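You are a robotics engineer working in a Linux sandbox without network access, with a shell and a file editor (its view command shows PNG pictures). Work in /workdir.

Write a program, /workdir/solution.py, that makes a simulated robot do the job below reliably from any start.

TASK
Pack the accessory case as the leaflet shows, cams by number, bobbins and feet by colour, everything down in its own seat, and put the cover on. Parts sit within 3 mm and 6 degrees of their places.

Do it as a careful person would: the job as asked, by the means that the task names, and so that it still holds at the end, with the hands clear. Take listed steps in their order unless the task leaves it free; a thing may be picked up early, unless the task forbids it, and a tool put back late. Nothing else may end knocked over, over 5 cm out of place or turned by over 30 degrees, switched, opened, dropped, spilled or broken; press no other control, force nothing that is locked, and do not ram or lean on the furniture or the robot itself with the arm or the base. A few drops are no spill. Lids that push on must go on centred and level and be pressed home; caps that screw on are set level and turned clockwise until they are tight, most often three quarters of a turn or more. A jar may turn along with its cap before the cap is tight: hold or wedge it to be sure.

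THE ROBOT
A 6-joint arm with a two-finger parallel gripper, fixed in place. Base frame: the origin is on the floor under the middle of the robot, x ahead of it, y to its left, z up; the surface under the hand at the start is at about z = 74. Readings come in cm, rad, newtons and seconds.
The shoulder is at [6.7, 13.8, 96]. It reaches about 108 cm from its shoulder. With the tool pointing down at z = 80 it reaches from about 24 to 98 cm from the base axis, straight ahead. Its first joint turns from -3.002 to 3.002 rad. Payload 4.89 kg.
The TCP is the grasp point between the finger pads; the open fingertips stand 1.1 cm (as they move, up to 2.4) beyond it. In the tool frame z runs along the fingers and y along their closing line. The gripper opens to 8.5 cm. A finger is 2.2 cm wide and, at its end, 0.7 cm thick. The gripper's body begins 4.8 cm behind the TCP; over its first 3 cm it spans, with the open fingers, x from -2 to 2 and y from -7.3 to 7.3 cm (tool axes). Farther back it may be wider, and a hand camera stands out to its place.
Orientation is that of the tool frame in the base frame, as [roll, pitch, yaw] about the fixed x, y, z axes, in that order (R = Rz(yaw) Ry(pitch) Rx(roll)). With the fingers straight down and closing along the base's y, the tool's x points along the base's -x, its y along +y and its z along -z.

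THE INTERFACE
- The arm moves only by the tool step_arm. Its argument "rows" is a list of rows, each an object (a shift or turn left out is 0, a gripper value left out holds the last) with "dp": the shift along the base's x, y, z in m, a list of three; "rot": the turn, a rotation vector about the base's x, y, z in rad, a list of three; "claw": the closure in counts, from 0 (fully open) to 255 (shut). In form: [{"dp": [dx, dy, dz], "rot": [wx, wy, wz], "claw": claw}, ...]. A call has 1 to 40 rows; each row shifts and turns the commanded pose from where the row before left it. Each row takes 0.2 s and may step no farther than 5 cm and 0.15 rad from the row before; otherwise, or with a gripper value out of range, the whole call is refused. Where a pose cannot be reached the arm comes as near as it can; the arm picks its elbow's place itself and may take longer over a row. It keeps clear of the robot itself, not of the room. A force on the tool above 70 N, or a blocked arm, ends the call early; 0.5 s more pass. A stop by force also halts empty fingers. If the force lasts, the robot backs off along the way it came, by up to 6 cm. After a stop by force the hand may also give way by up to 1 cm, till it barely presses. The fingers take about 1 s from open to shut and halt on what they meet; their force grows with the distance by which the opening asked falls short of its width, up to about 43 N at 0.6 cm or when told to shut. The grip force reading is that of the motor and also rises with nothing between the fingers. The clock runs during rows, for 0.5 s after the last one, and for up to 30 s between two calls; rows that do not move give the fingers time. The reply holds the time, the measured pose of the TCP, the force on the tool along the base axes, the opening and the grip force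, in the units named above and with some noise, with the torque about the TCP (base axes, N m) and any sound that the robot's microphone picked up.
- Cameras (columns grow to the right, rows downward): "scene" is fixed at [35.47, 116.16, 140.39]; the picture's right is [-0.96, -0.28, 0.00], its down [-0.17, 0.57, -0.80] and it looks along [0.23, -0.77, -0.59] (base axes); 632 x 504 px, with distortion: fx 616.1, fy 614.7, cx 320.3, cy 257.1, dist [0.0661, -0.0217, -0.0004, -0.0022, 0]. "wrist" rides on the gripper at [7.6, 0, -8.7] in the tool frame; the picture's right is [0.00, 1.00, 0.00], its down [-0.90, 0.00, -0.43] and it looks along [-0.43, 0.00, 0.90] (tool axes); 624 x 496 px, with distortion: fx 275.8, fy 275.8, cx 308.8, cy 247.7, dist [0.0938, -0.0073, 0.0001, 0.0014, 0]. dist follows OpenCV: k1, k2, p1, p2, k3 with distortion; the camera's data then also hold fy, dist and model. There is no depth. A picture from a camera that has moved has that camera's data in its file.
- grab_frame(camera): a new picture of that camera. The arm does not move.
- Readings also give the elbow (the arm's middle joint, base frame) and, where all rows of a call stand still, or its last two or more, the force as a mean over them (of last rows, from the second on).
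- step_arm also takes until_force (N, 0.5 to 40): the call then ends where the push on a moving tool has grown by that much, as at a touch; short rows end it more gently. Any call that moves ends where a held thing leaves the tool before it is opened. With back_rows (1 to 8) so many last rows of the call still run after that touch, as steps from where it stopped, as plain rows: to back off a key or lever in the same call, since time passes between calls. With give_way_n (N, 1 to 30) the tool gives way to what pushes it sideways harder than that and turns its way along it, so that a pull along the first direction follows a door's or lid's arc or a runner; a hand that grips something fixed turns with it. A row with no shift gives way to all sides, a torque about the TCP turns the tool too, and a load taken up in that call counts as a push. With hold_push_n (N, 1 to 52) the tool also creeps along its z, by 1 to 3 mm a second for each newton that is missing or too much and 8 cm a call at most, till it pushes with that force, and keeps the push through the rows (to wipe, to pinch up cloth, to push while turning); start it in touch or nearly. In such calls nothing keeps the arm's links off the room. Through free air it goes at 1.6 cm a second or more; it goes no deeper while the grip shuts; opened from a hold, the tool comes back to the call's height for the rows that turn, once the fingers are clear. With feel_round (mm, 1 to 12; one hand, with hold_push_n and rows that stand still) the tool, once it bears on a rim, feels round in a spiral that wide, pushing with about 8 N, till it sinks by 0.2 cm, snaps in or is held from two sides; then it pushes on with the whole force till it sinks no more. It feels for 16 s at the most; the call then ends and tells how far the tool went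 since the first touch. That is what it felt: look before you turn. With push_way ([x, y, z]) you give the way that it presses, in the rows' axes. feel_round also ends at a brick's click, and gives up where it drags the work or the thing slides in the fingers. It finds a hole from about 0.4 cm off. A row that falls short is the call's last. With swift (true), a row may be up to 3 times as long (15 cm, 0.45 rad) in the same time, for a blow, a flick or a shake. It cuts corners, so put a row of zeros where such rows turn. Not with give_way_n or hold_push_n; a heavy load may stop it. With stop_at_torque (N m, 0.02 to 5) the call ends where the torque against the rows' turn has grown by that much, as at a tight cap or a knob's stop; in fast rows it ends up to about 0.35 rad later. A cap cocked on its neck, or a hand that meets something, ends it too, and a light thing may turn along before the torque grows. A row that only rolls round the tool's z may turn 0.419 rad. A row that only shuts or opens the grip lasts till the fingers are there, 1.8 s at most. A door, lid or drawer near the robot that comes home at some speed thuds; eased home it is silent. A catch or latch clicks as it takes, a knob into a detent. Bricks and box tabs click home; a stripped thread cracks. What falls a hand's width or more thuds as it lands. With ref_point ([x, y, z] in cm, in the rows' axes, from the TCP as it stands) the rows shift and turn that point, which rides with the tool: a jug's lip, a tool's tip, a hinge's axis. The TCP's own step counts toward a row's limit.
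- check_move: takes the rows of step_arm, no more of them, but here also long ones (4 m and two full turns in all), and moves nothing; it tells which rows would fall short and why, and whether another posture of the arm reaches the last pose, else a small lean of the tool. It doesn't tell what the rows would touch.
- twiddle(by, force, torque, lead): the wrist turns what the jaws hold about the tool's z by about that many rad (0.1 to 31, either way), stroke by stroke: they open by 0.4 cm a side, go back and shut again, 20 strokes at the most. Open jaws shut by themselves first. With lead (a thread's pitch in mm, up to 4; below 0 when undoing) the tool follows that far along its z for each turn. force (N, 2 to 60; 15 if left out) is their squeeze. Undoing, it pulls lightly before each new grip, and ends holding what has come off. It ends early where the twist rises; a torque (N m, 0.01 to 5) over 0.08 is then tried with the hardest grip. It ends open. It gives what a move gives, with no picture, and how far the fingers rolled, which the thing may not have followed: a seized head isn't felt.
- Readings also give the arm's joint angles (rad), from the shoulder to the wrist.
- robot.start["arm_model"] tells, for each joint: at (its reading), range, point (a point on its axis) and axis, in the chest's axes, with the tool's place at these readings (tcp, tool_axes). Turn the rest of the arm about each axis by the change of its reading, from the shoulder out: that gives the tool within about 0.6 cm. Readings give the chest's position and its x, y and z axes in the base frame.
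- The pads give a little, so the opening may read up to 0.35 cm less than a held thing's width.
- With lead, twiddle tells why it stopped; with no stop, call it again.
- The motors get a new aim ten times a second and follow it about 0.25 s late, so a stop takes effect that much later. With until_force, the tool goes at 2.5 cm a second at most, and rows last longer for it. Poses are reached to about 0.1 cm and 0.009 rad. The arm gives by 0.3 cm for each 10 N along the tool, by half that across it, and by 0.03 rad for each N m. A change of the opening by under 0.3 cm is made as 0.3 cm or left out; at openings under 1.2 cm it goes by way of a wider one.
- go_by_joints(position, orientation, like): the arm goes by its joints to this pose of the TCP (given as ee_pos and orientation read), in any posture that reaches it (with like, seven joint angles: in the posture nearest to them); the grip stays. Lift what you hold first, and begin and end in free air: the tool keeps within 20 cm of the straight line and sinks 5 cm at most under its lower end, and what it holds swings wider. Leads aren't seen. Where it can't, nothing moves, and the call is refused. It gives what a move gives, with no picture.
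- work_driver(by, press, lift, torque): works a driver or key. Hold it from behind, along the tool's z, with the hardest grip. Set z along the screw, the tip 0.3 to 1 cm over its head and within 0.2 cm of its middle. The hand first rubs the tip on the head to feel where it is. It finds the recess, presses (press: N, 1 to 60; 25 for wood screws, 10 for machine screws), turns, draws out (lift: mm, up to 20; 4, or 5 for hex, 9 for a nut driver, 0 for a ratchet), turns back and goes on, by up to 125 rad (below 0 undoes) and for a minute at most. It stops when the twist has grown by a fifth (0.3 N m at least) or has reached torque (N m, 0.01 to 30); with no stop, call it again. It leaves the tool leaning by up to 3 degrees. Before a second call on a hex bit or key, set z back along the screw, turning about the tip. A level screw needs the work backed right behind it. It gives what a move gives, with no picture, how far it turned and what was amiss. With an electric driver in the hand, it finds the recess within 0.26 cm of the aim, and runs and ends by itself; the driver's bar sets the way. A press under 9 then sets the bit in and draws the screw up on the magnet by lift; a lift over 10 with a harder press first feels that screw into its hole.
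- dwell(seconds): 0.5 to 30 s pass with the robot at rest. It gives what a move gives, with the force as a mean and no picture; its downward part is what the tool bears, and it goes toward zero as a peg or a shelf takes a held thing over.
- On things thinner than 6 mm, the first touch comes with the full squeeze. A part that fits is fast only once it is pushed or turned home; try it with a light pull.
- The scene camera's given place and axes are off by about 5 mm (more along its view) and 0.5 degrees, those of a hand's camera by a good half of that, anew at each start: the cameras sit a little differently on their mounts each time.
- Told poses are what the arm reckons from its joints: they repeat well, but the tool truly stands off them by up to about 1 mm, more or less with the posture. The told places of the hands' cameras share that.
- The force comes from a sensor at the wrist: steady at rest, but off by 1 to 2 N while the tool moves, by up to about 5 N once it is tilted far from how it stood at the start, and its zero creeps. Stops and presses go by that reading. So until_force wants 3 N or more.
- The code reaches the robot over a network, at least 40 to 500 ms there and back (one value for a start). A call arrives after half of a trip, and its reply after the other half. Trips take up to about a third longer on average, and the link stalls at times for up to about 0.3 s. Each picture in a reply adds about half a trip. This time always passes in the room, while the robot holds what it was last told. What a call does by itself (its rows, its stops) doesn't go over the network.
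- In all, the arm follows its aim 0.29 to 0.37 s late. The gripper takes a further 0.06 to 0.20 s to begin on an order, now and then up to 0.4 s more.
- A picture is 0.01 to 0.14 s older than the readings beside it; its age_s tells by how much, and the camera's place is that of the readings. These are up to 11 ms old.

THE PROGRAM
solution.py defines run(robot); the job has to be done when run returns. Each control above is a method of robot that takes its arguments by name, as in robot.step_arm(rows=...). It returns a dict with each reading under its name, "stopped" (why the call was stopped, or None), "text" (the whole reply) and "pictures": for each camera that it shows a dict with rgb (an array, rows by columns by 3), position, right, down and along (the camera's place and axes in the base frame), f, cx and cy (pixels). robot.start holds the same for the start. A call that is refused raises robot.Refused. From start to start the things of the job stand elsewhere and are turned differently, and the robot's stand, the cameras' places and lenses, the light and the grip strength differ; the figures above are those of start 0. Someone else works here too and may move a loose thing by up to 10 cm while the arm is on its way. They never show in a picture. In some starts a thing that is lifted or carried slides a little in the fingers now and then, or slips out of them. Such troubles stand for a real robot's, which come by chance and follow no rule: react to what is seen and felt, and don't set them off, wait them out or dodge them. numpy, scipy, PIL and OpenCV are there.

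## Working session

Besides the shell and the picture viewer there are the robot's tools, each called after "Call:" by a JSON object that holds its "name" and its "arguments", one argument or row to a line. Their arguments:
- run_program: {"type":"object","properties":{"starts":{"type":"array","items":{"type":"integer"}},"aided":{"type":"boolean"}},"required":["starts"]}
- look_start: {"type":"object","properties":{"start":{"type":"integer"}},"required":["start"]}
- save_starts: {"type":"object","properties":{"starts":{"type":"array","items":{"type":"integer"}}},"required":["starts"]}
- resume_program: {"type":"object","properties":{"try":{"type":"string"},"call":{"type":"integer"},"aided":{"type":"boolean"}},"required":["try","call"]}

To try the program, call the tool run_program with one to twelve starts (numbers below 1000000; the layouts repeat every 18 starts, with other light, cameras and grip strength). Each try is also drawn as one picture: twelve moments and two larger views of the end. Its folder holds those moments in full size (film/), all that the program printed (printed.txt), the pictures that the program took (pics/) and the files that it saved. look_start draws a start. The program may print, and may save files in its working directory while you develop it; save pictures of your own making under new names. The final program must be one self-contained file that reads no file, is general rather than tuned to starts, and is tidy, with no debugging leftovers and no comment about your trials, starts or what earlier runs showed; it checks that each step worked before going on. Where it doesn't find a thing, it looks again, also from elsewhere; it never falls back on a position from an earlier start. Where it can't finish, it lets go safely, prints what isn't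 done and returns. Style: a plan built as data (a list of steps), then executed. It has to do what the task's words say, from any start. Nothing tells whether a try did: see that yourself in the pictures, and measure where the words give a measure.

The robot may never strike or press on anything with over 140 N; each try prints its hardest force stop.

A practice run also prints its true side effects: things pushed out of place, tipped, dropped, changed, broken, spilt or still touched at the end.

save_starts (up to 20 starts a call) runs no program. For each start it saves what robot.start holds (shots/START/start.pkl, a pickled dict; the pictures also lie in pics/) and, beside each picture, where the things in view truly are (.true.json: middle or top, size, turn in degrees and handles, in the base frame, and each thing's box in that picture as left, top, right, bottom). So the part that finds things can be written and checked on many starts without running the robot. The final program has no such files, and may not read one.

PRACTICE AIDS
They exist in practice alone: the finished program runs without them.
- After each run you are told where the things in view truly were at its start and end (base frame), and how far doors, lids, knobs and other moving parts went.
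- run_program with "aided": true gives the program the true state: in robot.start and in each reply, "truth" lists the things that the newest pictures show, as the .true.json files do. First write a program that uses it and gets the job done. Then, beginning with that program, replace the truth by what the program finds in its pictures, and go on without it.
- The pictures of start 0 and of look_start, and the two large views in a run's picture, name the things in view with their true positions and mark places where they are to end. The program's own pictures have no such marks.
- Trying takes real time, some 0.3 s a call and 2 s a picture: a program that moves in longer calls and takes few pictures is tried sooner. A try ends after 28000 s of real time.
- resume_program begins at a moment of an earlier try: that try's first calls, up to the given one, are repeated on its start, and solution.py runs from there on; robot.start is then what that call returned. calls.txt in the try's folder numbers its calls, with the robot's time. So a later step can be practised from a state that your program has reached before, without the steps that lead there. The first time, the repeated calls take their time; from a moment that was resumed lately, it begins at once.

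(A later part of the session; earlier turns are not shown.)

```bash
cd /workdir; cat src/p3_vision.py src/p4_arm.py src/p5_world.py
```

```text
# --------------------------------------------------------------------------------------- pictures

class View:
    """One picture. A picture of the hand camera also holds the tool's pose and the fingers' opening."""

    def __init__(self, picture):
        self.rgb = cv2.GaussianBlur(np.asarray(picture["rgb"], np.float32), (0, 0), 0.6)
        self.focal = np.array([picture["f"], picture.get("fy", picture["f"])], float)
        self.centre = np.array([picture["cx"], picture["cy"]], float)
        self.dist = np.array(picture.get("dist", np.zeros(5)), float)
        axes = np.c_[picture["right"], picture["down"], picture["along"]]
        self.camera = pose(picture["position"], turn(rotvec(axes)))
        self.tool, self.gap = None, OPEN_GAP
        self.tones = self.unusual = None
        self.studied_for = self.free = self.strange = None

    def attach(self, tool, gap, mount):
        self.tool, self.gap, self.camera = tool, gap, tool @ mount

    def lens(self, points):
        """Pixels of points that are given in the camera's frame."""
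        depth = np.maximum(points[..., 2], 0.5)
        x, y = np.clip(points[..., 0] / depth, -2, 2), np.clip(points[..., 1] / depth, -2, 2)
        k1, k2, p1, p2, k3 = self.dist
        r2 = x * x + y * y
        gain = 1 + r2 * (k1 + r2 * (k2 + r2 * k3))
        return np.stack([x * gain + 2 * p1 * x * y + p2 * (r2 + 2 * x * x),
                         y * gain + 2 * p2 * x * y + p1 * (r2 + 2 * y * y)], -1) * self.focal + self.centre

    def pixels(self, points):
        return self.lens(carry(inv(self.camera), points))

    def ray(self, uv):
        matrix = np.array([[self.focal[0], 0, self.centre[0]], [0, self.focal[1], self.centre[1]], [0, 0, 1]])
        x, y = cv2.undistortPoints(np.array([[uv]], float), matrix, self.dist)[0, 0]
        return unit(self.camera[:3, :3] @ (x, y, 1))

    def shade(self, image, points, value):
        """Paint what the convex hull of some points covers in the picture."""
        points = carry(inv(self.camera), points)
        points = points[points[:, 2] > 1]
        if len(points) > 2:
            fill(image, self.lens(points), value)

    def area(self, T, a, b, zs):
        """Which pixels show a flat box with the half sides a and b."""
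        mask = np.zeros(self.rgb.shape[:2], np.uint8)
        for x, y, _ in corners(np.arange(-2, 2) * a / 2, np.arange(-4, 4) * b / 4, (0,)):
            self.shade(mask, carry(T, corners((x, x + a / 2), (y, y + b / 4), zs)), 1)
        return mask > 0

    def inside(self, uv, border=4):
        return ((uv > border) & (uv < np.array(self.rgb.shape[1::-1]) - 1 - border)).all(-1)

    def sample(self, uv, image=None):
        uv = np.asarray(uv, np.float32)
        image = self.rgb if image is None else image
        if not uv.size:
            return np.zeros(uv.shape[:-1] + image.shape[2:], np.float32)
        grid = uv.reshape(len(uv), -1, 2)
        out = cv2.remap(image, grid, None, cv2.INTER_LINEAR, borderMode=cv2.BORDER_REPLICATE)
        return out.reshape(uv.shape[:-1] + image.shape[2:])

    def sees(self, points, others=()):
        """Which points lie in the picture, not hidden by the hand or by the (shape, pose) pairs given."""
        seen = self.inside(self.pixels(points))
        screens = [(shape, T, 0.08) for shape, T in others]
        if self.tool is not None:
            screens.append((hand_shape(self.gap, False), self.tool, 0.06))
        for shape, T, grow in screens:
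            back = inv(T)
            seen[seen] = ~shape.hides(carry(back, points[seen]), carry(back, self.camera[:3, 3]), grow)
        return seen

    def edges(self, shape, T, others=()):
        """A shape's visible edge points in its own frame, with their pixels and normals in the picture."""
        points, tangents = shape.edges(carry(inv(T), self.camera[:3, 3]))
        seen = self.sees(carry(T, points), others)
        points, tangents = points[seen], tangents[seen]
        uv = self.pixels(carry(T, points))
        along = self.pixels(carry(T, points + 0.05 * tangents)) - uv
        long = norm(along) > 0.3 * np.median(norm(along)) if len(along) else np.zeros(0, bool)
        return points[long], uv[long], unit(along[long])[:, ::-1] * (1, -1)

    def nearest_edges(self, uv, normals, reach):
        """How far along each normal the likeliest edge lies (px), and how clear it is (0 to 1)."""
        steps = np.arange(-np.ceil(reach) - 1.5, np.ceil(reach) + 1.6, 0.5)
        line = uv[:, None] + steps[:, None] * normals[:, None]
        side = (normals[:, ::-1] * (1, -1))[:, None]
        profile = sum(self.sample(line + s * side) for s in (-1, 0, 1)) / 3
        slope = norm(profile[:, 2:] - profile[:, :-2]) / (norm(profile).mean(1, keepdims=True) + 30)
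        before, here, after = slope[:, :-2], slope[:, 1:-1], slope[:, 2:]
        steps = steps[2:-2]
        clear = np.where((here >= before) & (here > after), here ** 2 / (here ** 2 + 0.035 ** 2), 0)
        best = (clear * here ** 0.3 * np.exp(-(steps / reach) ** 2)).argmax(1)
        before, here, after, clear = (a[np.arange(len(best)), best] for a in (before, here, after, clear))
        peak = np.clip(0.25 * (before - after) / np.minimum(before - 2 * here + after, -1e-9), -0.25, 0.25)
        return steps[best] + peak, clear


@dataclass
class Sighting:
    """A shape in a view; place(x) gives the camera's pose and the shape's for the unknowns x."""
    view: View
    shape: Shape
    place: callable
    others: list = ()


def fit_edges(sightings, spread, reaches, x=None):
    """Find the unknowns, each about zero with the spread given, that lay the shapes on the pictures' edges.

    Returns them, the share of the edge points that found an edge, and the number of those points.
    """
    spread = np.asarray(spread, float)
    x = np.zeros(len(spread)) if x is None else np.array(x, float)
    share, count = 0.0, 0
    for reach in reaches:
        slopes, misses, weights = [], [], []
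        for s in sightings:
            camera, T = s.place(x)
            here = inv(camera) @ T
            points, uv, normals = s.view.edges(s.shape, s.view.camera @ here, s.others)
            miss, clear = s.view.nearest_edges(uv, normals, reach)
            slope = np.zeros((len(uv), len(x)))
            for i, step in enumerate(np.eye(len(x)) * 1e-4):
                camera, T = s.place(x + step)
                there = inv(camera) @ T
                if not np.array_equal(here, there):
                    slope[:, i] = ((s.view.lens(carry(there, points)) - uv) * normals).sum(1) / 1e-4
            slopes.append(slope)
            misses.append(miss)
            weights.append(clear)
        slope, miss, clear = np.vstack(slopes), np.concatenate(misses), np.concatenate(weights)
        step = np.zeros(len(x))
        for _ in range(5):
            weight = 0.5 * clear / (1 + ((miss - slope @ step) / (0.4 * reach)) ** 2) ** 2
            step = np.linalg.solve(slope.T * weight @ slope + np.diag(spread ** -2),
                                   slope.T * weight @ miss - x / spread ** 2)
        x = x + step
        count = len(miss)
        share = float((clear * np.exp(-((miss - slope @ step) / 1.3) ** 2)).sum() / max(count, 1))
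    return x, share, count


def tones(rgb):
    """Two hues and a brightness, which a colour cast or a shadow only shifts."""
    r, g, b = np.moveaxis(np.log(np.asarray(rgb, np.float32) + 12), -1, 0)
    return np.stack([r - g, b - g, 0.2 * (r + g + b)], -1)


def fill(image, outline, value):
    """Paint the convex hull of some pixels."""
    hull = cv2.convexHull((np.clip(outline, -4000, 4000) * 16).round().astype(np.int32))
    cv2.fillConvexPoly(image, hull, value, cv2.LINE_8, 4)


def find_from_above(views, shape, height, top, ground, middle, cell, headings, others=()):
    """Match a big thing's look from above against the pictures; height is its frame's, top its face's in that frame.

    Returns how well the best place fits (up to 1), and the pose there.
    """
    steps = np.arange(-75, 75, cell)
    grid = np.stack(np.broadcast_arrays(middle[0] + steps, middle[1] + steps[:, None], height + top), -1)
    total, count = np.zeros(grid.shape, np.float32), np.zeros(grid.shape[:2], np.float32)
    for view in views:
        seen = view.sees(grid.reshape(-1, 3), others).reshape(count.shape)
        weight = seen * norm(grid - view.camera[:3, 3]) ** -6 * 1e12
        total += weight[..., None] * tones(view.sample(view.pixels(grid)))
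        count += weight
    known = count > 0
    if not known.any():
        return 0.0, None
    plan = np.where(known[..., None], total / (count[..., None] + 1e-9), 0).astype(np.float32)
    plan[~known] = plan[known].mean(0)
    plan += np.random.default_rng(0).normal(0, 0.03, plan.shape).astype(np.float32)
    best = (0.0, None)
    for yaw in headings:
        T = pose(R=turn(Z * yaw))
        half = np.ceil((abs(carry(T, shape.vertices)).max(0)[:2] + 2) / cell).astype(int)
        look = np.zeros((*(2 * half[::-1] + 1), 3), np.float32) + tones(PAINTS[ground])
        for solid in sorted(shape.solids, key=lambda solid: solid.points[:, 2].max()):
            fill(look, carry(T, solid.points)[:, :2] / cell + half, tones(PAINTS[solid.paint]).tolist())
        fit = cv2.matchTemplate(plan, cv2.GaussianBlur(look, (0, 0), 1), cv2.TM_CCOEFF_NORMED)
        _, score, _, corner = cv2.minMaxLoc(fit)
        if score > best[0]:
            best = (score, shifted(T, grid[corner[1] + half[1], corner[0] + half[0]] - Z * top))
    return best


def fit_big(shape, T, views, others, near=False, level=True):
    """Fit a big thing from a rough pose or a near one. Returns its pose, the share of its edges found, and their number."""
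    if not views:
        return T, 0.0, 0
    spread = np.array([1, 1, FIXED, FIXED, FIXED, 0.1] if level else [1, 1, 1, 0.15, 0.15, 0.1]) * (0.3 if near else 1)
    reaches = (6, 4, 3, 2, 1.5) if near else (14, 10, 6, 4, 3, 2) if level else (20, 16, 14, 10, 8, 6, 4, 3, 2)
    x, share, count = fit_edges([Sighting(view, shape, lambda x, view=view: (view.camera, T @ twist(x)), others)
                                 for view in views], spread, reaches)
    return T @ twist(x), share, count


# ---------------------------------------------------------------------------------------- the arm

class Trouble(Exception):
    """A step did not go as it should."""


class Arm:
    """The arm's kinematics and its moves. aim is the commanded pose, tool the one that was read."""

    def __init__(self, robot):
        self.robot = robot
        self.reading = robot.start
        model = robot.start["arm_model"]
        self.moving = [k for k, axis in enumerate(model["axis"]) if norm(np.array(axis)) > 0.5]
        self.zero, self.limits, points, axes = (np.array(model[key], float)[self.moving]
                                                for key in ("at", "range", "point", "axis"))
        chest = pose(robot.start["chest position"], np.array(robot.start["chest axes"]).T)
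        self.points, self.axes = carry(chest, points), unit(axes @ chest[:3, :3].T)
        self.tool_at_zero = chest @ pose(model["tcp"], turn(rotvec(np.array(model["tool_axes"]).T)))
        self.offset = np.zeros(3)
        self.aim = self.tool

    @property
    def tool(self):
        return pose(self.reading["ee_pos"] + self.offset, Rotation.from_euler("xyz", self.reading["orientation"]).as_matrix())

    def correct(self, tool):
        """Take over the place of the tool at rest from the hand camera's data, which are finer than the readings."""
        change = (tool - self.tool)[:3, 3]
        self.offset, self.aim = self.offset + change, shifted(self.aim, change)

    @property
    def gap(self):
        return self.reading["finger_gap"]

    @property
    def joints(self):
        return np.array(self.reading["joint angles"], float)[self.moving]

    def forward(self, joints):
        """The tool's pose, and a point and the axis of each joint."""
        T, points, axes = np.eye(4), [], []
        for point, axis, angle in zip(self.points, self.axes, joints - self.zero):
            points.append(T[:3, :3] @ point + T[:3, 3])
            axes.append(T[:3, :3] @ axis)
            R = turn(axis * angle)
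            T = T @ pose(point - R @ point, R)
        return T @ self.tool_at_zero, np.array(points), np.array(axes)

    def solve(self, goal, near=None):
        """The joint angles for a pose, in the posture near those given; None if they are out of range."""
        joints = np.array(self.zero if near is None else near)
        if near is None:
            bearings = [np.arctan2(*(T[:2, 3] - self.points[0, :2])[::-1]) for T in (goal, self.tool_at_zero)]
            joints[0] += wrap(bearings[0] - bearings[1])
            turned_by = rotvec(self.forward(joints)[0][:3, :3].T @ goal[:3, :3])[2]
            joints[-1] += turned_by * np.sign(self.axes[-1] @ self.tool_at_zero[:3, 2])
        for _ in range(20):
            T, points, axes = self.forward(joints)
            miss = np.r_[(goal[:3, 3] - T[:3, 3]) / 30, cv2.Rodrigues(goal[:3, :3] @ T[:3, :3].T)[0][:, 0]]
            if norm(miss) < 1e-3:
                if near is None:
                    joints[-1] = wrap(joints[-1])
                margin = np.minimum(joints - self.limits[:, 0], self.limits[:, 1] - joints)
                bent = joints[2] > 0.2 and abs(np.sin(joints[4])) > 0.3
                return joints if bent and margin.min() > 0.04 else None
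            J = np.vstack([np.cross(axes, T[:3, 3] - points).T / 30, axes.T])
            step = np.linalg.solve(J.T @ J + 1e-4 * np.eye(len(joints)), J.T @ miss)
            joints = joints + step / max(1, abs(step).max() / 0.4)
        return None

    def call(self, rows, **guards):
        try:
            self.reading = self.robot.step_arm(rows=rows, **guards)
        except self.robot.Refused as refusal:
            self.aim = self.tool
            raise Trouble(f"a move was refused: {refusal}")
        return self.reading["stopped"]

    def follow(self, poses, **guards):
        """Go through the poses, one a row. Returns why the arm stopped early, or None."""
        for first in range(0, len(poses), 40):
            rows = []
            for T in poses[first:first + 40]:
                rows.append({"dp": ((T[:3, 3] - self.aim[:3, 3]) / 100).tolist(),
                             "rot": rotvec(T[:3, :3] @ self.aim[:3, :3].T).tolist()})
                self.aim = T
            stopped = self.call(rows, **guards)
            if stopped:
                self.aim = self.tool
                return stopped
        return None

    def off_aim(self):
        return max(norm(self.tool[:3, 3] - self.aim[:3, 3]), 14 * norm(rotvec(inv(self.tool) @ self.aim)))

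    def go(self, poses):
        """Go through the poses and come to rest at the last one."""
        goal = poses[-1]
        for _ in range(2):
            stopped = self.follow(poses + [goal])
            if not stopped and self.off_aim() > 0.22:
                stopped = self.follow([goal])
            if stopped:
                raise Trouble(stopped)
            missed = self.off_aim()
            if missed <= 0.22:
                return
            self.aim = self.tool
            if missed > 3:
                break
            poses = line(self.aim, goal, 1.5)
        if missed > 0.5:
            raise Trouble("the arm fell short")

    def move(self, goal, stride=1.5):
        self.go(line(self.aim, goal, stride))

    def feel(self, goal, force, fastest=0.5):
        """Go straight toward the goal, slowing as it nears. Returns whether something stopped the tool."""
        start, poses = self.aim, []
        way = left = max(norm(goal[:3, 3] - start[:3, 3]), 4 * norm(rotvec(inv(start) @ goal)), 0.01)
        while left > 0:
            left = max(0, left - min(max(0.3 * left, 0.12), fastest))
            poses.append(between(goal, start, left / way))
        return self.follow(poses, until_force=force) is not None

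    def settle(self, goal, within=0.04, tries=4):
        """Go to the goal, and nudge the tool till the readings put it over that place."""
        self.move(goal, 0.6)
        for _ in range(tries):
            miss = (goal[:3, 3] - self.tool[:3, 3]) * (1, 1, 0)
            if abs(miss).max() < within:
                break
            there = shifted(self.aim, 0.7 * miss)
            self.go([shifted(there, Z * 0.4), there])

    def fingers(self, gap):
        self.call([{"claw": int(round(255 * np.clip(1 - gap / OPEN_GAP, 0, 1)))}])


# --------------------------------------------------------------------------------------- the room

class World:
    """What is known of the bench: things maps a name to a shape and its pose."""

    TRAVEL_HEIGHT = 6.4

    def __init__(self, arm):
        self.arm = arm
        self.things, self.skins, self.changes = {}, {}, 0

    def put(self, name, shape, T):
        self.changes += 1
        self.things[name] = (shape, T)
        skin = carry(T, shape.skin)
        self.skins[name] = (skin, skin.min(0), skin.max(0))

    def drop(self, name):
        self.changes += 1
        self.things.pop(name, None)
        self.skins.pop(name, None)

    def move_tray(self, T):
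        """Give the tray a new pose; what lies on it goes along."""
        change = T @ inv(self.pose("tray"))
        for name in [name for name, (_, P) in self.things.items() if name in KINDS and self.over_tray(P[:3, 3], 0)]:
            self.put(name, KINDS[name].shape, change @ self.pose(name))
        self.put("tray", TRAY, T)

    def pose(self, name):
        return self.things[name][1]

    def others(self, *skip):
        return [thing for name, thing in self.things.items() if name not in skip]

    def screens(self, name):
        """What can hide a part: the other things, and the board and the tray's base from a little under their tops."""
        sunk = [(shape, shifted(self.pose(base), -0.3 * Z)) for base, shape in (("board", BOARD), ("tray", TRAY_BASE))]
        return self.others(name, "board", "tray") + sunk

    def over_tray(self, point, radius):
        return (abs(carry(inv(self.pose("tray")), point)) - TRAY.vertices.max(0))[:2].max() < radius

    def floors(self, point, radius):
        """The heights of the tray, the board and the table, as far as they lie within a radius of a point."""
        board = self.pose("board")
        outside = (abs(carry(inv(board), point)) - BOARD.vertices.max(0))[:2].max()
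        shown = [(self.pose("tray")[2, 3], self.over_tray(point, radius)),
                 (board[2, 3], outside < radius and not self.over_tray(point, -radius)),
                 (board[2, 3] - BOARD_HEIGHT, outside > -radius)]
        return [height for height, near in shown if near]

    def clearance(self, body, T, skip=(), far=3.0):
        """How far a shape at this pose is from the table and the things, up to far."""
        tips = carry(T, body.vertices)
        low, high = tips.min(0) - far, tips.max(0) + far
        least = min(far, tips[:, 2].min() - self.pose("board")[2, 3] + BOARD_HEIGHT)
        near = [np.zeros((0, 3))]
        for name, (shape, P) in self.things.items():
            skin, skin_low, skin_high = self.skins[name]
            if name in skip or (skin_low > high).any() or (skin_high < low).any():
                continue
            close = tips[((tips > skin_low - far) & (tips < skin_high + far)).all(1)]
            if len(close):
                least = min(least, shape.distance(carry(inv(P), close)).min())
            near.append(skin[((skin > low) & (skin < high)).all(1)])
        near = carry(inv(T), np.vstack(near))
        for solid in body.solids:
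            close = near[((near > solid.points.min(0) - least) & (near < solid.points.max(0) + least)).all(1)]
            if len(close):
                least = min(least, solid.distance(close).min())
        return float(least)

    def reaches(self, tool, near=None):
        """The joint angles for this pose, if the wrist and the forearm then keep off the furniture."""
        joints = self.arm.solve(tool, near)
        if joints is not None:
            points = self.arm.forward(joints)[1]
            points = np.vstack([np.linspace(points[2], points[3], 4), points[4:]])
            tall = [thing for name, thing in self.things.items() if name in FURNITURE or name == "cover"]
            if all(shape.distance(carry(inv(T), points)).min() > 8 for shape, T in tall):
                return joints
        return None

    def viewpoints(self, target, distance, azimuth, slope, mount, skip=()):
        """Poses of the open hand from which the camera sees the target, those nearest the wished direction first."""
        options = [(abs(aside) + 1.5 * abs(tip) + lean + 0.04 * back, azimuth + aside, slope + tip, lean, distance + back)
                   for aside in np.arange(-12, 12) * np.pi / 12 for tip in (0, -0.25, 0.25, 0.5)
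                   for lean in (0, 0.25, 0.5) for back in (0, 6, 14) if lean - 0.1 < slope + tip < 1.1]
        around = target + 1.3 * np.array([X, -X, Y, -Y, Z]) + Z * 0.4
        for _, az, slope, lean, distance in sorted(options):
            R = turn(Z * az) @ turn(-Y * (max(0.0, slope - 0.42) + lean)) @ DOWN
            eye = target - distance * np.array([np.sin(slope) * np.cos(az), np.sin(slope) * np.sin(az), -np.cos(slope)])
            tool = pose(eye - R @ mount[:3, 3], R)
            if (np.allclose(self.raised(tool, OPEN_GAP), tool) and self.clearance(hand_shape(OPEN_GAP), tool) > 2.5
                    and self.reaches(tool) is not None
                    and not any(shape.hides(carry(inv(T), around), carry(inv(T), eye), 0).any()
                                for shape, T in self.others("board", "tray", *skip))):
                yield tool

    def raised(self, tool, gap, load=None, extra=0.0):
        """The pose lifted till the hand and its load, a (shape, pose in the tool frame), pass over all parts."""
        bodies = [(hand_shape(gap), np.eye(4))] + ([load] if load else [])
        lowest = min(carry(tool @ hold, shape.vertices)[:, 2].min() for shape, hold in bodies)
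        return shifted(tool, Z * max(0, self.pose("board")[2, 3] + self.TRAVEL_HEIGHT + extra - lowest))

    def hover(self, tool, gap, load=None):
        """The pose lifted till nothing stands between the fingers or near the load."""
        tool = self.raised(tool, gap, load)
        bodies = [(hand_shape(0), np.eye(4))] + ([load] if load else [])
        for _ in range(12):
            if all(self.clearance(shape, tool @ hold, (), 0.8) >= 0.8 for shape, hold in bodies):
                break
            tool = shifted(tool, Z * 0.7)
        return tool

    def route(self, goal, gap, load=None):
        """Poses that lead up, across and down to the goal."""
        start, first, last = self.arm.aim, self.arm.joints, self.reaches(goal)
        if last is None:
            raise Trouble("the place is out of reach")
        bodies = [(hand_shape(gap), np.eye(4))] + ([load] if load else [])

        def room(T):
            return min(self.clearance(shape, T @ hold) for shape, hold in bodies)

        shift = goal[:3, 3] - start[:3, 3]
        n = int(max(norm(shift) / 3.5, abs(last - first)[3:].sum() / 0.13,
                    norm(rotvec(goal[:3, :3] @ start[:3, :3].T)) / 0.1)) + 1
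        shares = np.cumsum(np.minimum(1, 0.5 * np.minimum(np.arange(1, n + 3), np.arange(n + 2, 0, -1))))
        across = [pose(start[:3, 3] + s * shift, self.arm.forward(first + s * (last - first))[0][:3, :3])
                  for s in shares[:-1] / shares[-1]]
        preferred = 5 if load is None and norm(shift) > 12 else 0
        for extra in sorted((0, 1.5, 3, 5, 7, 10, 14, 19), key=lambda extra: extra != preferred):
            way = [self.raised(T, gap, load, extra) for T in [start] + across + [goal]]
            wanted = min(1.5, 0.8 * room(way[0]), 0.8 * room(way[-1]))
            if all(room(T) >= wanted for T in way):
                legs = [(a, b) for a, b in zip([start] + way, way + [goal]) if not np.allclose(a, b)]
                poses = [T for a, b in legs for T in line(a, b, 2.5 if norm((b - a)[:2, 3]) < 0.1 else 4.5)] or [goal]
                joints = first
                for T in poses:
                    joints = None if joints is None else self.reaches(T, joints)
                if joints is not None:
                    return poses
        raise Trouble("there is no free way")
```

```bash
cd /workdir; cat src/p6_finder.py
```

```text
# --------------------------------------------------------------------------------- finding things

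def likeness(seen, paint, hue=0.17, light=0.4):
    """How well tones suit a paint that may lie in shade or be paled by glare (0 to 1)."""
    own = tones(PAINTS[paint])
    share = np.clip(seen[..., :2] @ own[:2] / (own[:2] @ own[:2] + 1e-3), 0.65, 1.1)
    brighter = (seen[..., 2] - own[2]) / 0.6
    gleam = light * (1.3 if paint in GLEAMING else 0.5)
    return np.exp(-0.5 * (norm(seen[..., :2] - share[..., None] * own[:2]) / hue) ** 2
                  - 0.5 * ((brighter - np.clip(brighter, -light, gleam)) / 0.3) ** 2)


def about_middle(kind, T, x):
    """The pose T, shifted by x[:3] and turned by x[3:6] about the thing's middle."""
    middle = carry(T, kind.shape.middle)
    return pose(middle + x[:3], turn(x[3:6])) @ shifted(T, -middle)


class Finder:
    """Finds the things in pictures of the hand camera."""

    SURE, FAIR, LIKELY = 0.5, 0.42, 0.33
    SEEN, BLANK = 0.4, 0.025

    def __init__(self, world):
        self.world = world
        self.balance = np.ones(3)

    def set_balance(self, views):
        """Take the colour cast from the tray's plate."""
        bare = carry(self.world.pose("tray"), corners(np.arange(-10, 10, 0.5), (-2.0, 1.7, 5.8), (0,)))
        seen = np.vstack([view.sample(view.pixels(bare[view.sees(bare)])) for view in views])
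        self.balance = np.array(PAINTS["plate"]) / np.median(seen, 0)

    def study(self, view):
        """Note the picture's tones under even light, and how unlike the floor around it each pixel is."""
        if view.tones is not None:
            return
        seen = tones(view.rgb * self.balance)
        size = seen.shape[1::-1]
        small = cv2.resize(seen, None, fx=0.25, fy=0.25, interpolation=cv2.INTER_AREA)
        mat = view.area(self.world.pose("board"), 15.0, 39.5, (0,))
        board = view.area(self.world.pose("board"), 15.6, 40.1, (-BOARD_HEIGHT, 0))
        plate, inner = (view.area(self.world.pose("tray"), a, a - 4, (0,)) for a in (10.7, 10.2))
        floors = (("wood", ~mat), ("mat", board & ~inner), ("plate", plate))
        distance, light = np.full(seen.shape[:2], 9, np.float32), np.zeros(seen.shape[:2], np.float32)
        for paint, mask in floors:
            own = tones(PAINTS[paint])
            floor, scale = np.zeros_like(small) + own, np.array([0.1, 0.1, 0.5])
            inside = cv2.resize(mask.astype(np.float32), small.shape[1::-1], interpolation=cv2.INTER_AREA)
            for _ in range(3):
                weight = (inside * np.exp(-0.5 * norm((small - floor) / scale) ** 2))[..., None].astype(np.float32)
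                floor = ((cv2.GaussianBlur(weight * small, (0, 0), 4) + 1e-3 * own)
                         / (cv2.GaussianBlur(weight, (0, 0), 4)[..., None] + 1e-3))
                scale = np.array([0.06, 0.06, 0.2])
            floor = cv2.resize(floor, size)
            off = seen - floor
            here = np.hypot(norm(off[..., :2]) / 0.11, off[..., 2] / np.where(off[..., 2] < 0, 0.42, 0.25))
            distance[mask] = np.minimum(distance, here)[mask]
            light[mask] = np.clip(floor[..., 2] - own[2], -0.45, 0.2)[mask]
        view.tones = seen - light[..., None] * Z.astype(np.float32)
        view.unusual = distance ** 4 / (distance ** 4 + 1)
        rim = board & ~mat
        view.unusual[rim] *= 1 - 0.7 * likeness(view.tones[rim], "wood", 0.2, 1.2)

    def known_paints(self, view, name):
        """For each paint, the pixels that show a known thing of it, other than the one named; None is any paint."""
        masks = defaultdict(lambda: np.zeros(view.rgb.shape[:2], np.uint8))
        for value, solid in zip((1, 0), TRAY_BASE.solids):
            view.shade(masks[None], carry(self.world.pose("tray"), solid.points), value)
        for shape, T in self.world.others(name, "board", "leaflet", "cover") + [(hand_shape(view.gap, False), view.tool)]:
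            for solid in shape.solids:
                if solid.paint not in ("plate", "case"):
                    view.shade(masks[solid.paint], carry(T, solid.skin), 1)
        for skin, _, _ in (self.world.skins[tall] for tall in ("leaflet", "cover") if tall in self.world.skins):
            view.shade(masks[None], skin[skin[:, 2] > self.world.pose("board")[2, 3] + 2.5], 1)
            for paint in ("grey", "case"):
                view.shade(masks[paint], skin, 1)
        return {paint: cv2.dilate(mask, np.ones((7, 7))) > 0 for paint, mask in masks.items()}

    def study_for(self, kind, view):
        """Note which pixels are free to show the kind, and which are strange: unlike the floor and the known things."""
        self.study(view)
        if view.studied_for == (kind, self.world.changes):
            return
        masks = self.known_paints(view, kind.name)
        view.studied_for, view.free, view.strange = (kind, self.world.changes), ~masks.pop(None), view.unusual.copy()
        for known, mask in masks.items():
            seen = view.tones[mask & view.free]
            like = np.max([likeness(seen, paint, 0.22, 0.8) for paint in kind.shape.paints], 0)
            view.strange[mask & view.free] *= 1 - np.minimum(1, 1.4 * likeness(seen, known, 0.22, 1.5) / (like + 0.02)) ** 2

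    def evidence(self, kind, view):
        """For each of the kind's paints: up to 1 where a pixel shows it, down to -1 where it shows an unlike floor."""
        self.study_for(kind, view)
        maps, empty = [], 1 - 0.6 * view.unusual - 0.4 * view.strange
        for paint in kind.shape.paints:
            like = likeness(view.tones, paint, 0.22, 0.8)
            maps.append(view.free * (view.strange * (1.2 * like - 0.2) - empty * (1 - 0.85 * like ** 2)))
        return np.stack(maps, -1).astype(np.float32)

    def spots(self, kind, evidence):
        """Places where the kind's colours show, the strongest first; a colour that the floor has counts little."""
        found, board = [], self.world.pose("board")
        for view, maps in evidence.items():
            size = 0.45 * kind.shape.radius * view.focal[0] / (view.camera[2, 3] - board[2, 3])
            shown = np.atleast_3d(cv2.GaussianBlur(np.maximum(maps, 0), (0, 0), size))
            against = np.atleast_3d(cv2.blur(np.maximum(-maps, 0), (int(8 * size),) * 2))
            weights = list(kind.shape.paints.values()) * (against + 0.1) ** 2
            strength = np.exp(np.average(np.log(shown + 0.005), -1, weights))
            peaks = (strength == ndimage.maximum_filter(strength, 15)) & (strength > 0.025)
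            for v, u in np.argwhere(peaks):
                ray = view.ray((u, v))
                for lift in (TRAY_HEIGHT + 0.5, 0):
                    reach = (board[2, 3] + lift + 0.7 * kind.shape.middle[2] - view.camera[2, 3]) / min(ray[2], -0.01)
                    spot = view.camera[:3, 3] + reach * ray
                    if self.world.over_tray(spot, 0):
                        break
                x, y, _ = carry(inv(board), spot)
                if reach < 55 and -50 < x < 32 and abs(y) < 60:
                    found.append((strength[v, u], spot))
        return [spot for _, spot in sorted(found, key=lambda item: -item[0])]

    def witnesses(self, kind, views, point):
        """The pictures that show a place best."""
        around = point + 0.6 * kind.shape.radius * np.array([X, -X, Y, -Y, 0 * Z, 0.5 * Z])
        others = self.world.others(kind.name, "board", "tray")
        worth = [view.sees(around, others).mean() ** 3 * 30 / norm(point - view.camera[:3, 3]) for view in views]
        return [views[k] for k in np.argsort(worth)[::-1][:3] if worth[k] > 0.3 * max(worth) > 0.02]

    def attitudes(self, kind, anyhow):
        """Poses with the middle over the origin: at rest on the floor or, with anyhow, turned every way."""
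        if anyhow:
            k = np.arange(60)
            height = 1 - (k + 0.5) / 30
            downs = np.c_[np.sqrt(1 - height ** 2) * np.cos(2.4 * k), np.sqrt(1 - height ** 2) * np.sin(2.4 * k), height]
            if kind.round:
                downs = [(0, np.sin(a), -np.cos(a)) for a in np.arange(0, 3.0 if kind.flip is None else 1.6, 0.26)]
        for rest in kind.rests(downs if anyhow else kind.downs):
            count = 1 if kind.round and abs(rest[2, 2]) > 0.99 else 16 if anyhow else 24
            for yaw in np.arange(count) * 2 * np.pi / count:
                yield pose(R=turn(Z * yaw)) @ rest

    def levels(self, kind, point, radius):
        """The heights at which the kind can rest about a point."""
        levels = self.world.floors(point, radius)
        return levels + [self.world.pose("board")[2, 3] + kind.stand] * (kind.stand > 0)

    def guesses(self, kind, evidence, views, spot, anyhow):
        """The poses near a spot whose outlines cover the kind's colours best."""
        shape, half = kind.shape, 22
        cell = shape.radius / (half - 2)
        steps = np.arange(-19, 20) * 1.5 * cell
        levels = self.levels(kind, spot, 3)
        if anyhow or len(views) > 1 and self.world.over_tray(spot, 1):
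            levels = min(levels) + np.arange(0, 3.7, 0.3)
        places = corners(spot[0] + steps, spot[1] + steps, levels)
        frames = []
        for view in views:
            along = unit(spot - view.camera[:3, 3])
            right = unit(np.cross(view.camera[:3, 1], along))
            back = inv(pose(view.camera[:3, 3], np.c_[right, np.cross(along, right), along]))
            depth = norm(spot - view.camera[:3, 3])
            across = np.arange(-3 * half, 3 * half + 1) * cell
            uv = view.pixels(carry(inv(back), np.stack(np.broadcast_arrays(across, across[:, None], depth), -1)))
            patch = view.sample(uv, evidence[view]) * view.inside(uv)[..., None]
            frames.append((patch.astype(np.float32), back, depth / cell))

        def flat(points, back, focal):
            points = carry(back, points)
            return points[:, :2] / points[:, 2:] * focal

        found, lookups, colours = [], {}, list(shape.paints)
        for attitude in self.attitudes(kind, anyhow):
            height = round(carry(attitude, shape.middle)[2], 1)
            T, total = shifted(attitude, spot - Z * height), 0
            for k, (patch, back, focal) in enumerate(frames):
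                look = np.zeros((2 * half + 1, 2 * half + 1, len(colours)), np.float32)
                for solid in sorted(shape.solids, key=lambda solid: -carry(back @ T, solid.middle)[2]):
                    fill(look, flat(solid.points, back @ T, focal) + half,
                         [float(paint == solid.paint) for paint in colours])
                if (k, height) not in lookups:
                    at = np.clip(flat(places + Z * height, back, focal).round() + 2 * half, 0, 4 * half).astype(int)
                    lookups[k, height] = at[:, 1] * (4 * half + 1) + at[:, 0]
                total = total + cv2.matchTemplate(patch, look, cv2.TM_CCORR).ravel()[lookups[k, height]]
            found.append((total.max(), shifted(attitude, places[total.argmax()])))
        best = []
        for worth, T in sorted(found, key=lambda item: -item[0]):
            if worth <= 0 or len(best) == (8 if anyhow else 5):
                break
            if all(kind.difference(T, other)[1] > 0.45 for other in best):
                best.append(T)
        return best

    def fit(self, kind, views, T, spread, reaches):
        sightings = [Sighting(view, kind.shape, lambda x, view=view: (view.camera, about_middle(kind, T, x)),
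                              self.world.screens(kind.name)) for view in views]
        x, share, count = fit_edges(sightings, spread, reaches)
        return about_middle(kind, T, x), share * min(1, count / (25 * len(views)))

    def outline(self, kind, view, T):
        """A picture of the thing at this pose that holds the numbers of its paints, from 1."""
        self.study(view)
        label = np.zeros(view.rgb.shape[:2], np.uint8)
        for solid in sorted(kind.shape.solids, key=lambda solid: -norm(carry(T, solid.middle) - view.camera[:3, 3])):
            view.shade(label, carry(T, solid.points), list(kind.shape.paints).index(solid.paint) + 1)
        return label

    def contrast(self, kind, views, T):
        """How much more unlike the floor the pictures are inside the thing's outline than just outside it."""
        marks = []
        for view in views:
            self.study_for(kind, view)
            label, free = self.outline(kind, view, T), view.free
            inside = np.minimum(label, 1)
            around = (cv2.dilate(inside, np.ones((13, 13))) - cv2.dilate(inside, np.ones((5, 5)))) > 0
            if (inside * free).sum() > 10 and around.any():
                floor = np.median(view.tones[around], 0)
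                telling = np.array([0] + [1.1 - likeness(floor, paint, 0.22, 0.8) for paint in kind.shape.paints])
                marks.append(np.average(view.strange, weights=telling[label] * free)
                             - (view.strange * free)[around].mean())
        return max(0.0, np.mean(marks)) if marks else 0.0

    def colour(self, kind, views, T):
        """How well the colours inside the thing's outline suit its paints (0 to 1)."""
        marks = []
        for view in views:
            label = self.outline(kind, view, T)
            for solid in hand_shape(view.gap, False).solids:
                view.shade(label, carry(view.tool, solid.points), 0)
            mark = count = 0
            for k, paint in enumerate(kind.shape.paints):
                seen = view.tones[cv2.erode((label == k + 1).astype(np.uint8), np.ones((3, 3))) > 0]
                if len(seen) > 8:
                    lit = seen[np.argsort(seen[:, 2])[len(seen) * 4 // 10:len(seen) * 9 // 10]].mean(0)
                    mark, count = mark + len(seen) ** 0.5 * likeness(lit, paint), count + len(seen) ** 0.5
            if count:
                marks.append(mark / count)
        return (max(marks) + np.mean(marks)) / 2 if marks else 0.0

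    def read_numeral(self, kind, views, T):
        """The pose turned so that the number is where the pictures show it, or on the back of a blank face."""
        x, y, z = kind.numeral
        readings = []
        for face in (T, T @ half_turn(X, kind.shape.middle)):
            rings = np.array([carry(face, circle(0, 0, z, np.hypot(x, y) + 0.1 * k, 72)) for k in range(-2, 3)])
            inks, least = [np.zeros(72)], self.BLANK + 0.005 * face[2, 2]
            for view in views:
                if unit(view.camera[:3, 3] - face[:3, 3]) @ face[:3, 2] > 0.3:
                    seen = view.sees(rings.reshape(-1, 3), self.world.screens(kind.name)).reshape(5, 72)
                    light = np.log(view.sample(view.pixels(rings))[..., 1] + 12)
                    ink = abs(light - ndimage.median_filter(light, (1, 23), mode="wrap")) - 0.05
                    inks.append(ndimage.gaussian_filter1d((seen * ink.clip(0, 0.5)).mean(0), 3, mode="wrap"))
                    least *= not seen.all()
            if np.max(inks) > self.BLANK:
                face = face @ pose(R=turn(Z * ((np.sum(inks, 0).argmax() + 0.5) * np.pi / 36 - np.arctan2(y, x))))
            readings.append((max(least, np.max(inks)), face))
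        return max(readings, key=lambda reading: reading[0])[1]

    def window_suits(self, kind, views, T):
        """False where the pictures show a foot's sole with a window that it should not have, or without its own."""
        marks = []
        for view in views:
            eye = carry(inv(T), view.camera[:3, 3])
            points = corners((-0.33, 0.33), (-1.28, -0.78, -0.25), (0.26 if eye[2] > 0 else -0.01,))
            if abs(unit(eye)[2]) > 0.35 and (view.sees(carry(T, points)) & ~kind.shape.hides(points, eye, -0.01)).all():
                seen = view.sample(view.pixels(carry(T, points)), view.tones).reshape(2, 3, 3)
                marks.append(norm(seen[:, 1] - (seen[:, 0] + seen[:, 2]) / 2).mean())
        return not marks or (np.mean(marks) > 0.07) == kind.window

    def agreement(self, kind, views, T, share):
        """How well a pose agrees with the pictures (0 to 1), given the share of its edges that they show."""
        on_tray = self.world.over_tray(carry(T, kind.shape.middle), 0.5)
        colour = self.colour(kind, views, T)
        score = (share * colour * (share if on_tray else self.contrast(kind, views, T))) ** 0.5 * share ** 0.25
        return score * (1 if on_tray or kind.window is None or self.window_suits(kind, views, T) else 0.5)

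    def track(self, kind, views, T, reaches=(6, 4, 3, 2, 1.5), yaw=0.15):
        """Fit a pose that is nearly right, at the same height. Returns it and the share of its edges that show."""
        return self.fit(kind, views, T, [0.3, 0.3, FIXED, FIXED, FIXED, yaw], reaches)

    def gauge(self, kind, views, T):
        """As track, but the height and the tilt are measured too."""
        return self.fit(kind, views, T, [0.3, 0.3, 0.3, 0.2, 0.2, 0.15], (4, 3, 3, 2, 1.5))

    def shows_through(self, kind, views, T):
        """The share of the tray's edges behind a thing at this pose that the pictures show all the same."""
        tray, marks = self.world.pose("tray"), []
        for view in views:
            points, uv, normals = view.edges(TRAY, tray, self.world.others(kind.name, "board", "tray"))
            behind = kind.shape.hides(carry(inv(T) @ tray, points), carry(inv(T), view.camera[:3, 3]), -0.12)
            miss, clear = view.nearest_edges(uv[behind], normals[behind], 1.5)
            marks += list(clear * np.exp(-(miss / 1.3) ** 2))
        return np.mean(marks) if marks else 0.4

    def verify(self, kind, views, T):
        """The pose of a part that should be at T on the tray, measured anew; None if the pictures do not show it."""
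        level, share = self.track(kind, views, T, (3, 2, 1.5))
        if len(views) > 1:
            tilted, better = self.gauge(kind, views, T)
            if better > share + 0.06:
                level, share = tilted, better - 0.06
        return level if share - 0.4 * self.shows_through(kind, views, level) > 0.25 else None

    def refine(self, kind, views, T, anyhow=False):
        """Fit a rough pose to the pictures. Returns it and its agreement."""
        anyhow |= len(views) > 1 and self.world.over_tray(carry(T, kind.shape.middle), 0)
        tilt = 0.3 if anyhow else FIXED
        T, share = self.fit(kind, views, T, [0.5, 0.5, 0.4 if len(views) > 1 else FIXED, tilt, tilt, 0.3], (5, 4, 3, 2))
        if kind.numeral:
            T = self.read_numeral(kind, views, T)
        bottom = carry(T, kind.shape.vertices)[:, 2].min()
        levels = self.levels(kind, carry(T, kind.shape.middle), 1)
        level = min(levels, key=lambda level: abs(level - bottom))
        resting = abs(level - bottom) < 0.3 and not anyhow
        T = shifted(T, Z * (level - bottom) * resting)
        T, share = self.fit(kind, views, T, [0.3, 0.3, FIXED if resting else 0.2, tilt, tilt, 0.2], (3, 2, 1.5))
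        sunk = carry(T, kind.shape.vertices)[:, 2].min() < min(levels) - 0.35
        return T, self.agreement(kind, views, T, share) * (1 if resting else 0.6 if sunk else 0.9)

    def polish(self, kind, views, T, score):
        """Fit anew from poses round about T, and keep what agrees best."""
        for step in np.random.default_rng(0).normal(0, 0.22, (14, 6)):
            T, score = max((T, score), self.refine(kind, views, about_middle(kind, T, step), True), key=lambda fit: fit[1])
        return T, score

    def findings(self, kind, views, near, anyhow):
        """The likeliest places, or those near a point, each with the best pose there and its agreement."""
        evidence = {view: self.evidence(kind, view) for view in views}
        spots, tried = self.spots(kind, evidence), []
        if near is not None:
            spots = [spot for spot in spots if norm((spot - near)[:2]) < 4] + [near]
        for spot in spots:
            if len(tried) < (4 if anyhow else 10) and all(norm(spot - other) > kind.shape.radius for other in tried):
                tried.append(spot)
                witnesses = self.witnesses(kind, views, spot)
                guesses = self.guesses(kind, evidence, witnesses, spot, anyhow) if witnesses else []
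                if guesses:
                    yield max((self.refine(kind, witnesses, T, anyhow) for T in guesses), key=lambda found: found[1])

    def search(self, kind, views, near=None, anyhow=False):
        """The kind's likeliest pose in the pictures, and how well it agrees with them."""
        best = (None, 0.0)
        for number, found in enumerate(self.findings(kind, views, near, anyhow)):
            best = max(best, found, key=lambda found: found[1])
            if best[1] > self.SURE and number > 0:
                break
        return best

    def leads(self, kind, views):
        """The places that are worth a closer look, the best first; the one with the strongest colours always is."""
        found = [(max(score, 0.21 * (number == 0)), carry(T, kind.shape.middle))
                 for number, (T, score) in enumerate(self.findings(kind, views, None, False))]
        return [point for score, point in sorted(found, key=lambda item: -item[0])[:3] if score > 0.2]

    def is_bare(self, views, points):
        """Whether the picture that shows some points of the floor best shows nothing but floor there."""
        views = [view for view in views if view.sees(points, self.world.others("board")).all()]
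        if not views:
            return False
        view = min(views, key=lambda view: norm(points[0] - view.camera[:3, 3]))
        self.study(view)
        return (view.sample(view.pixels(points), view.unusual) > 0.5).sum() < 2
```

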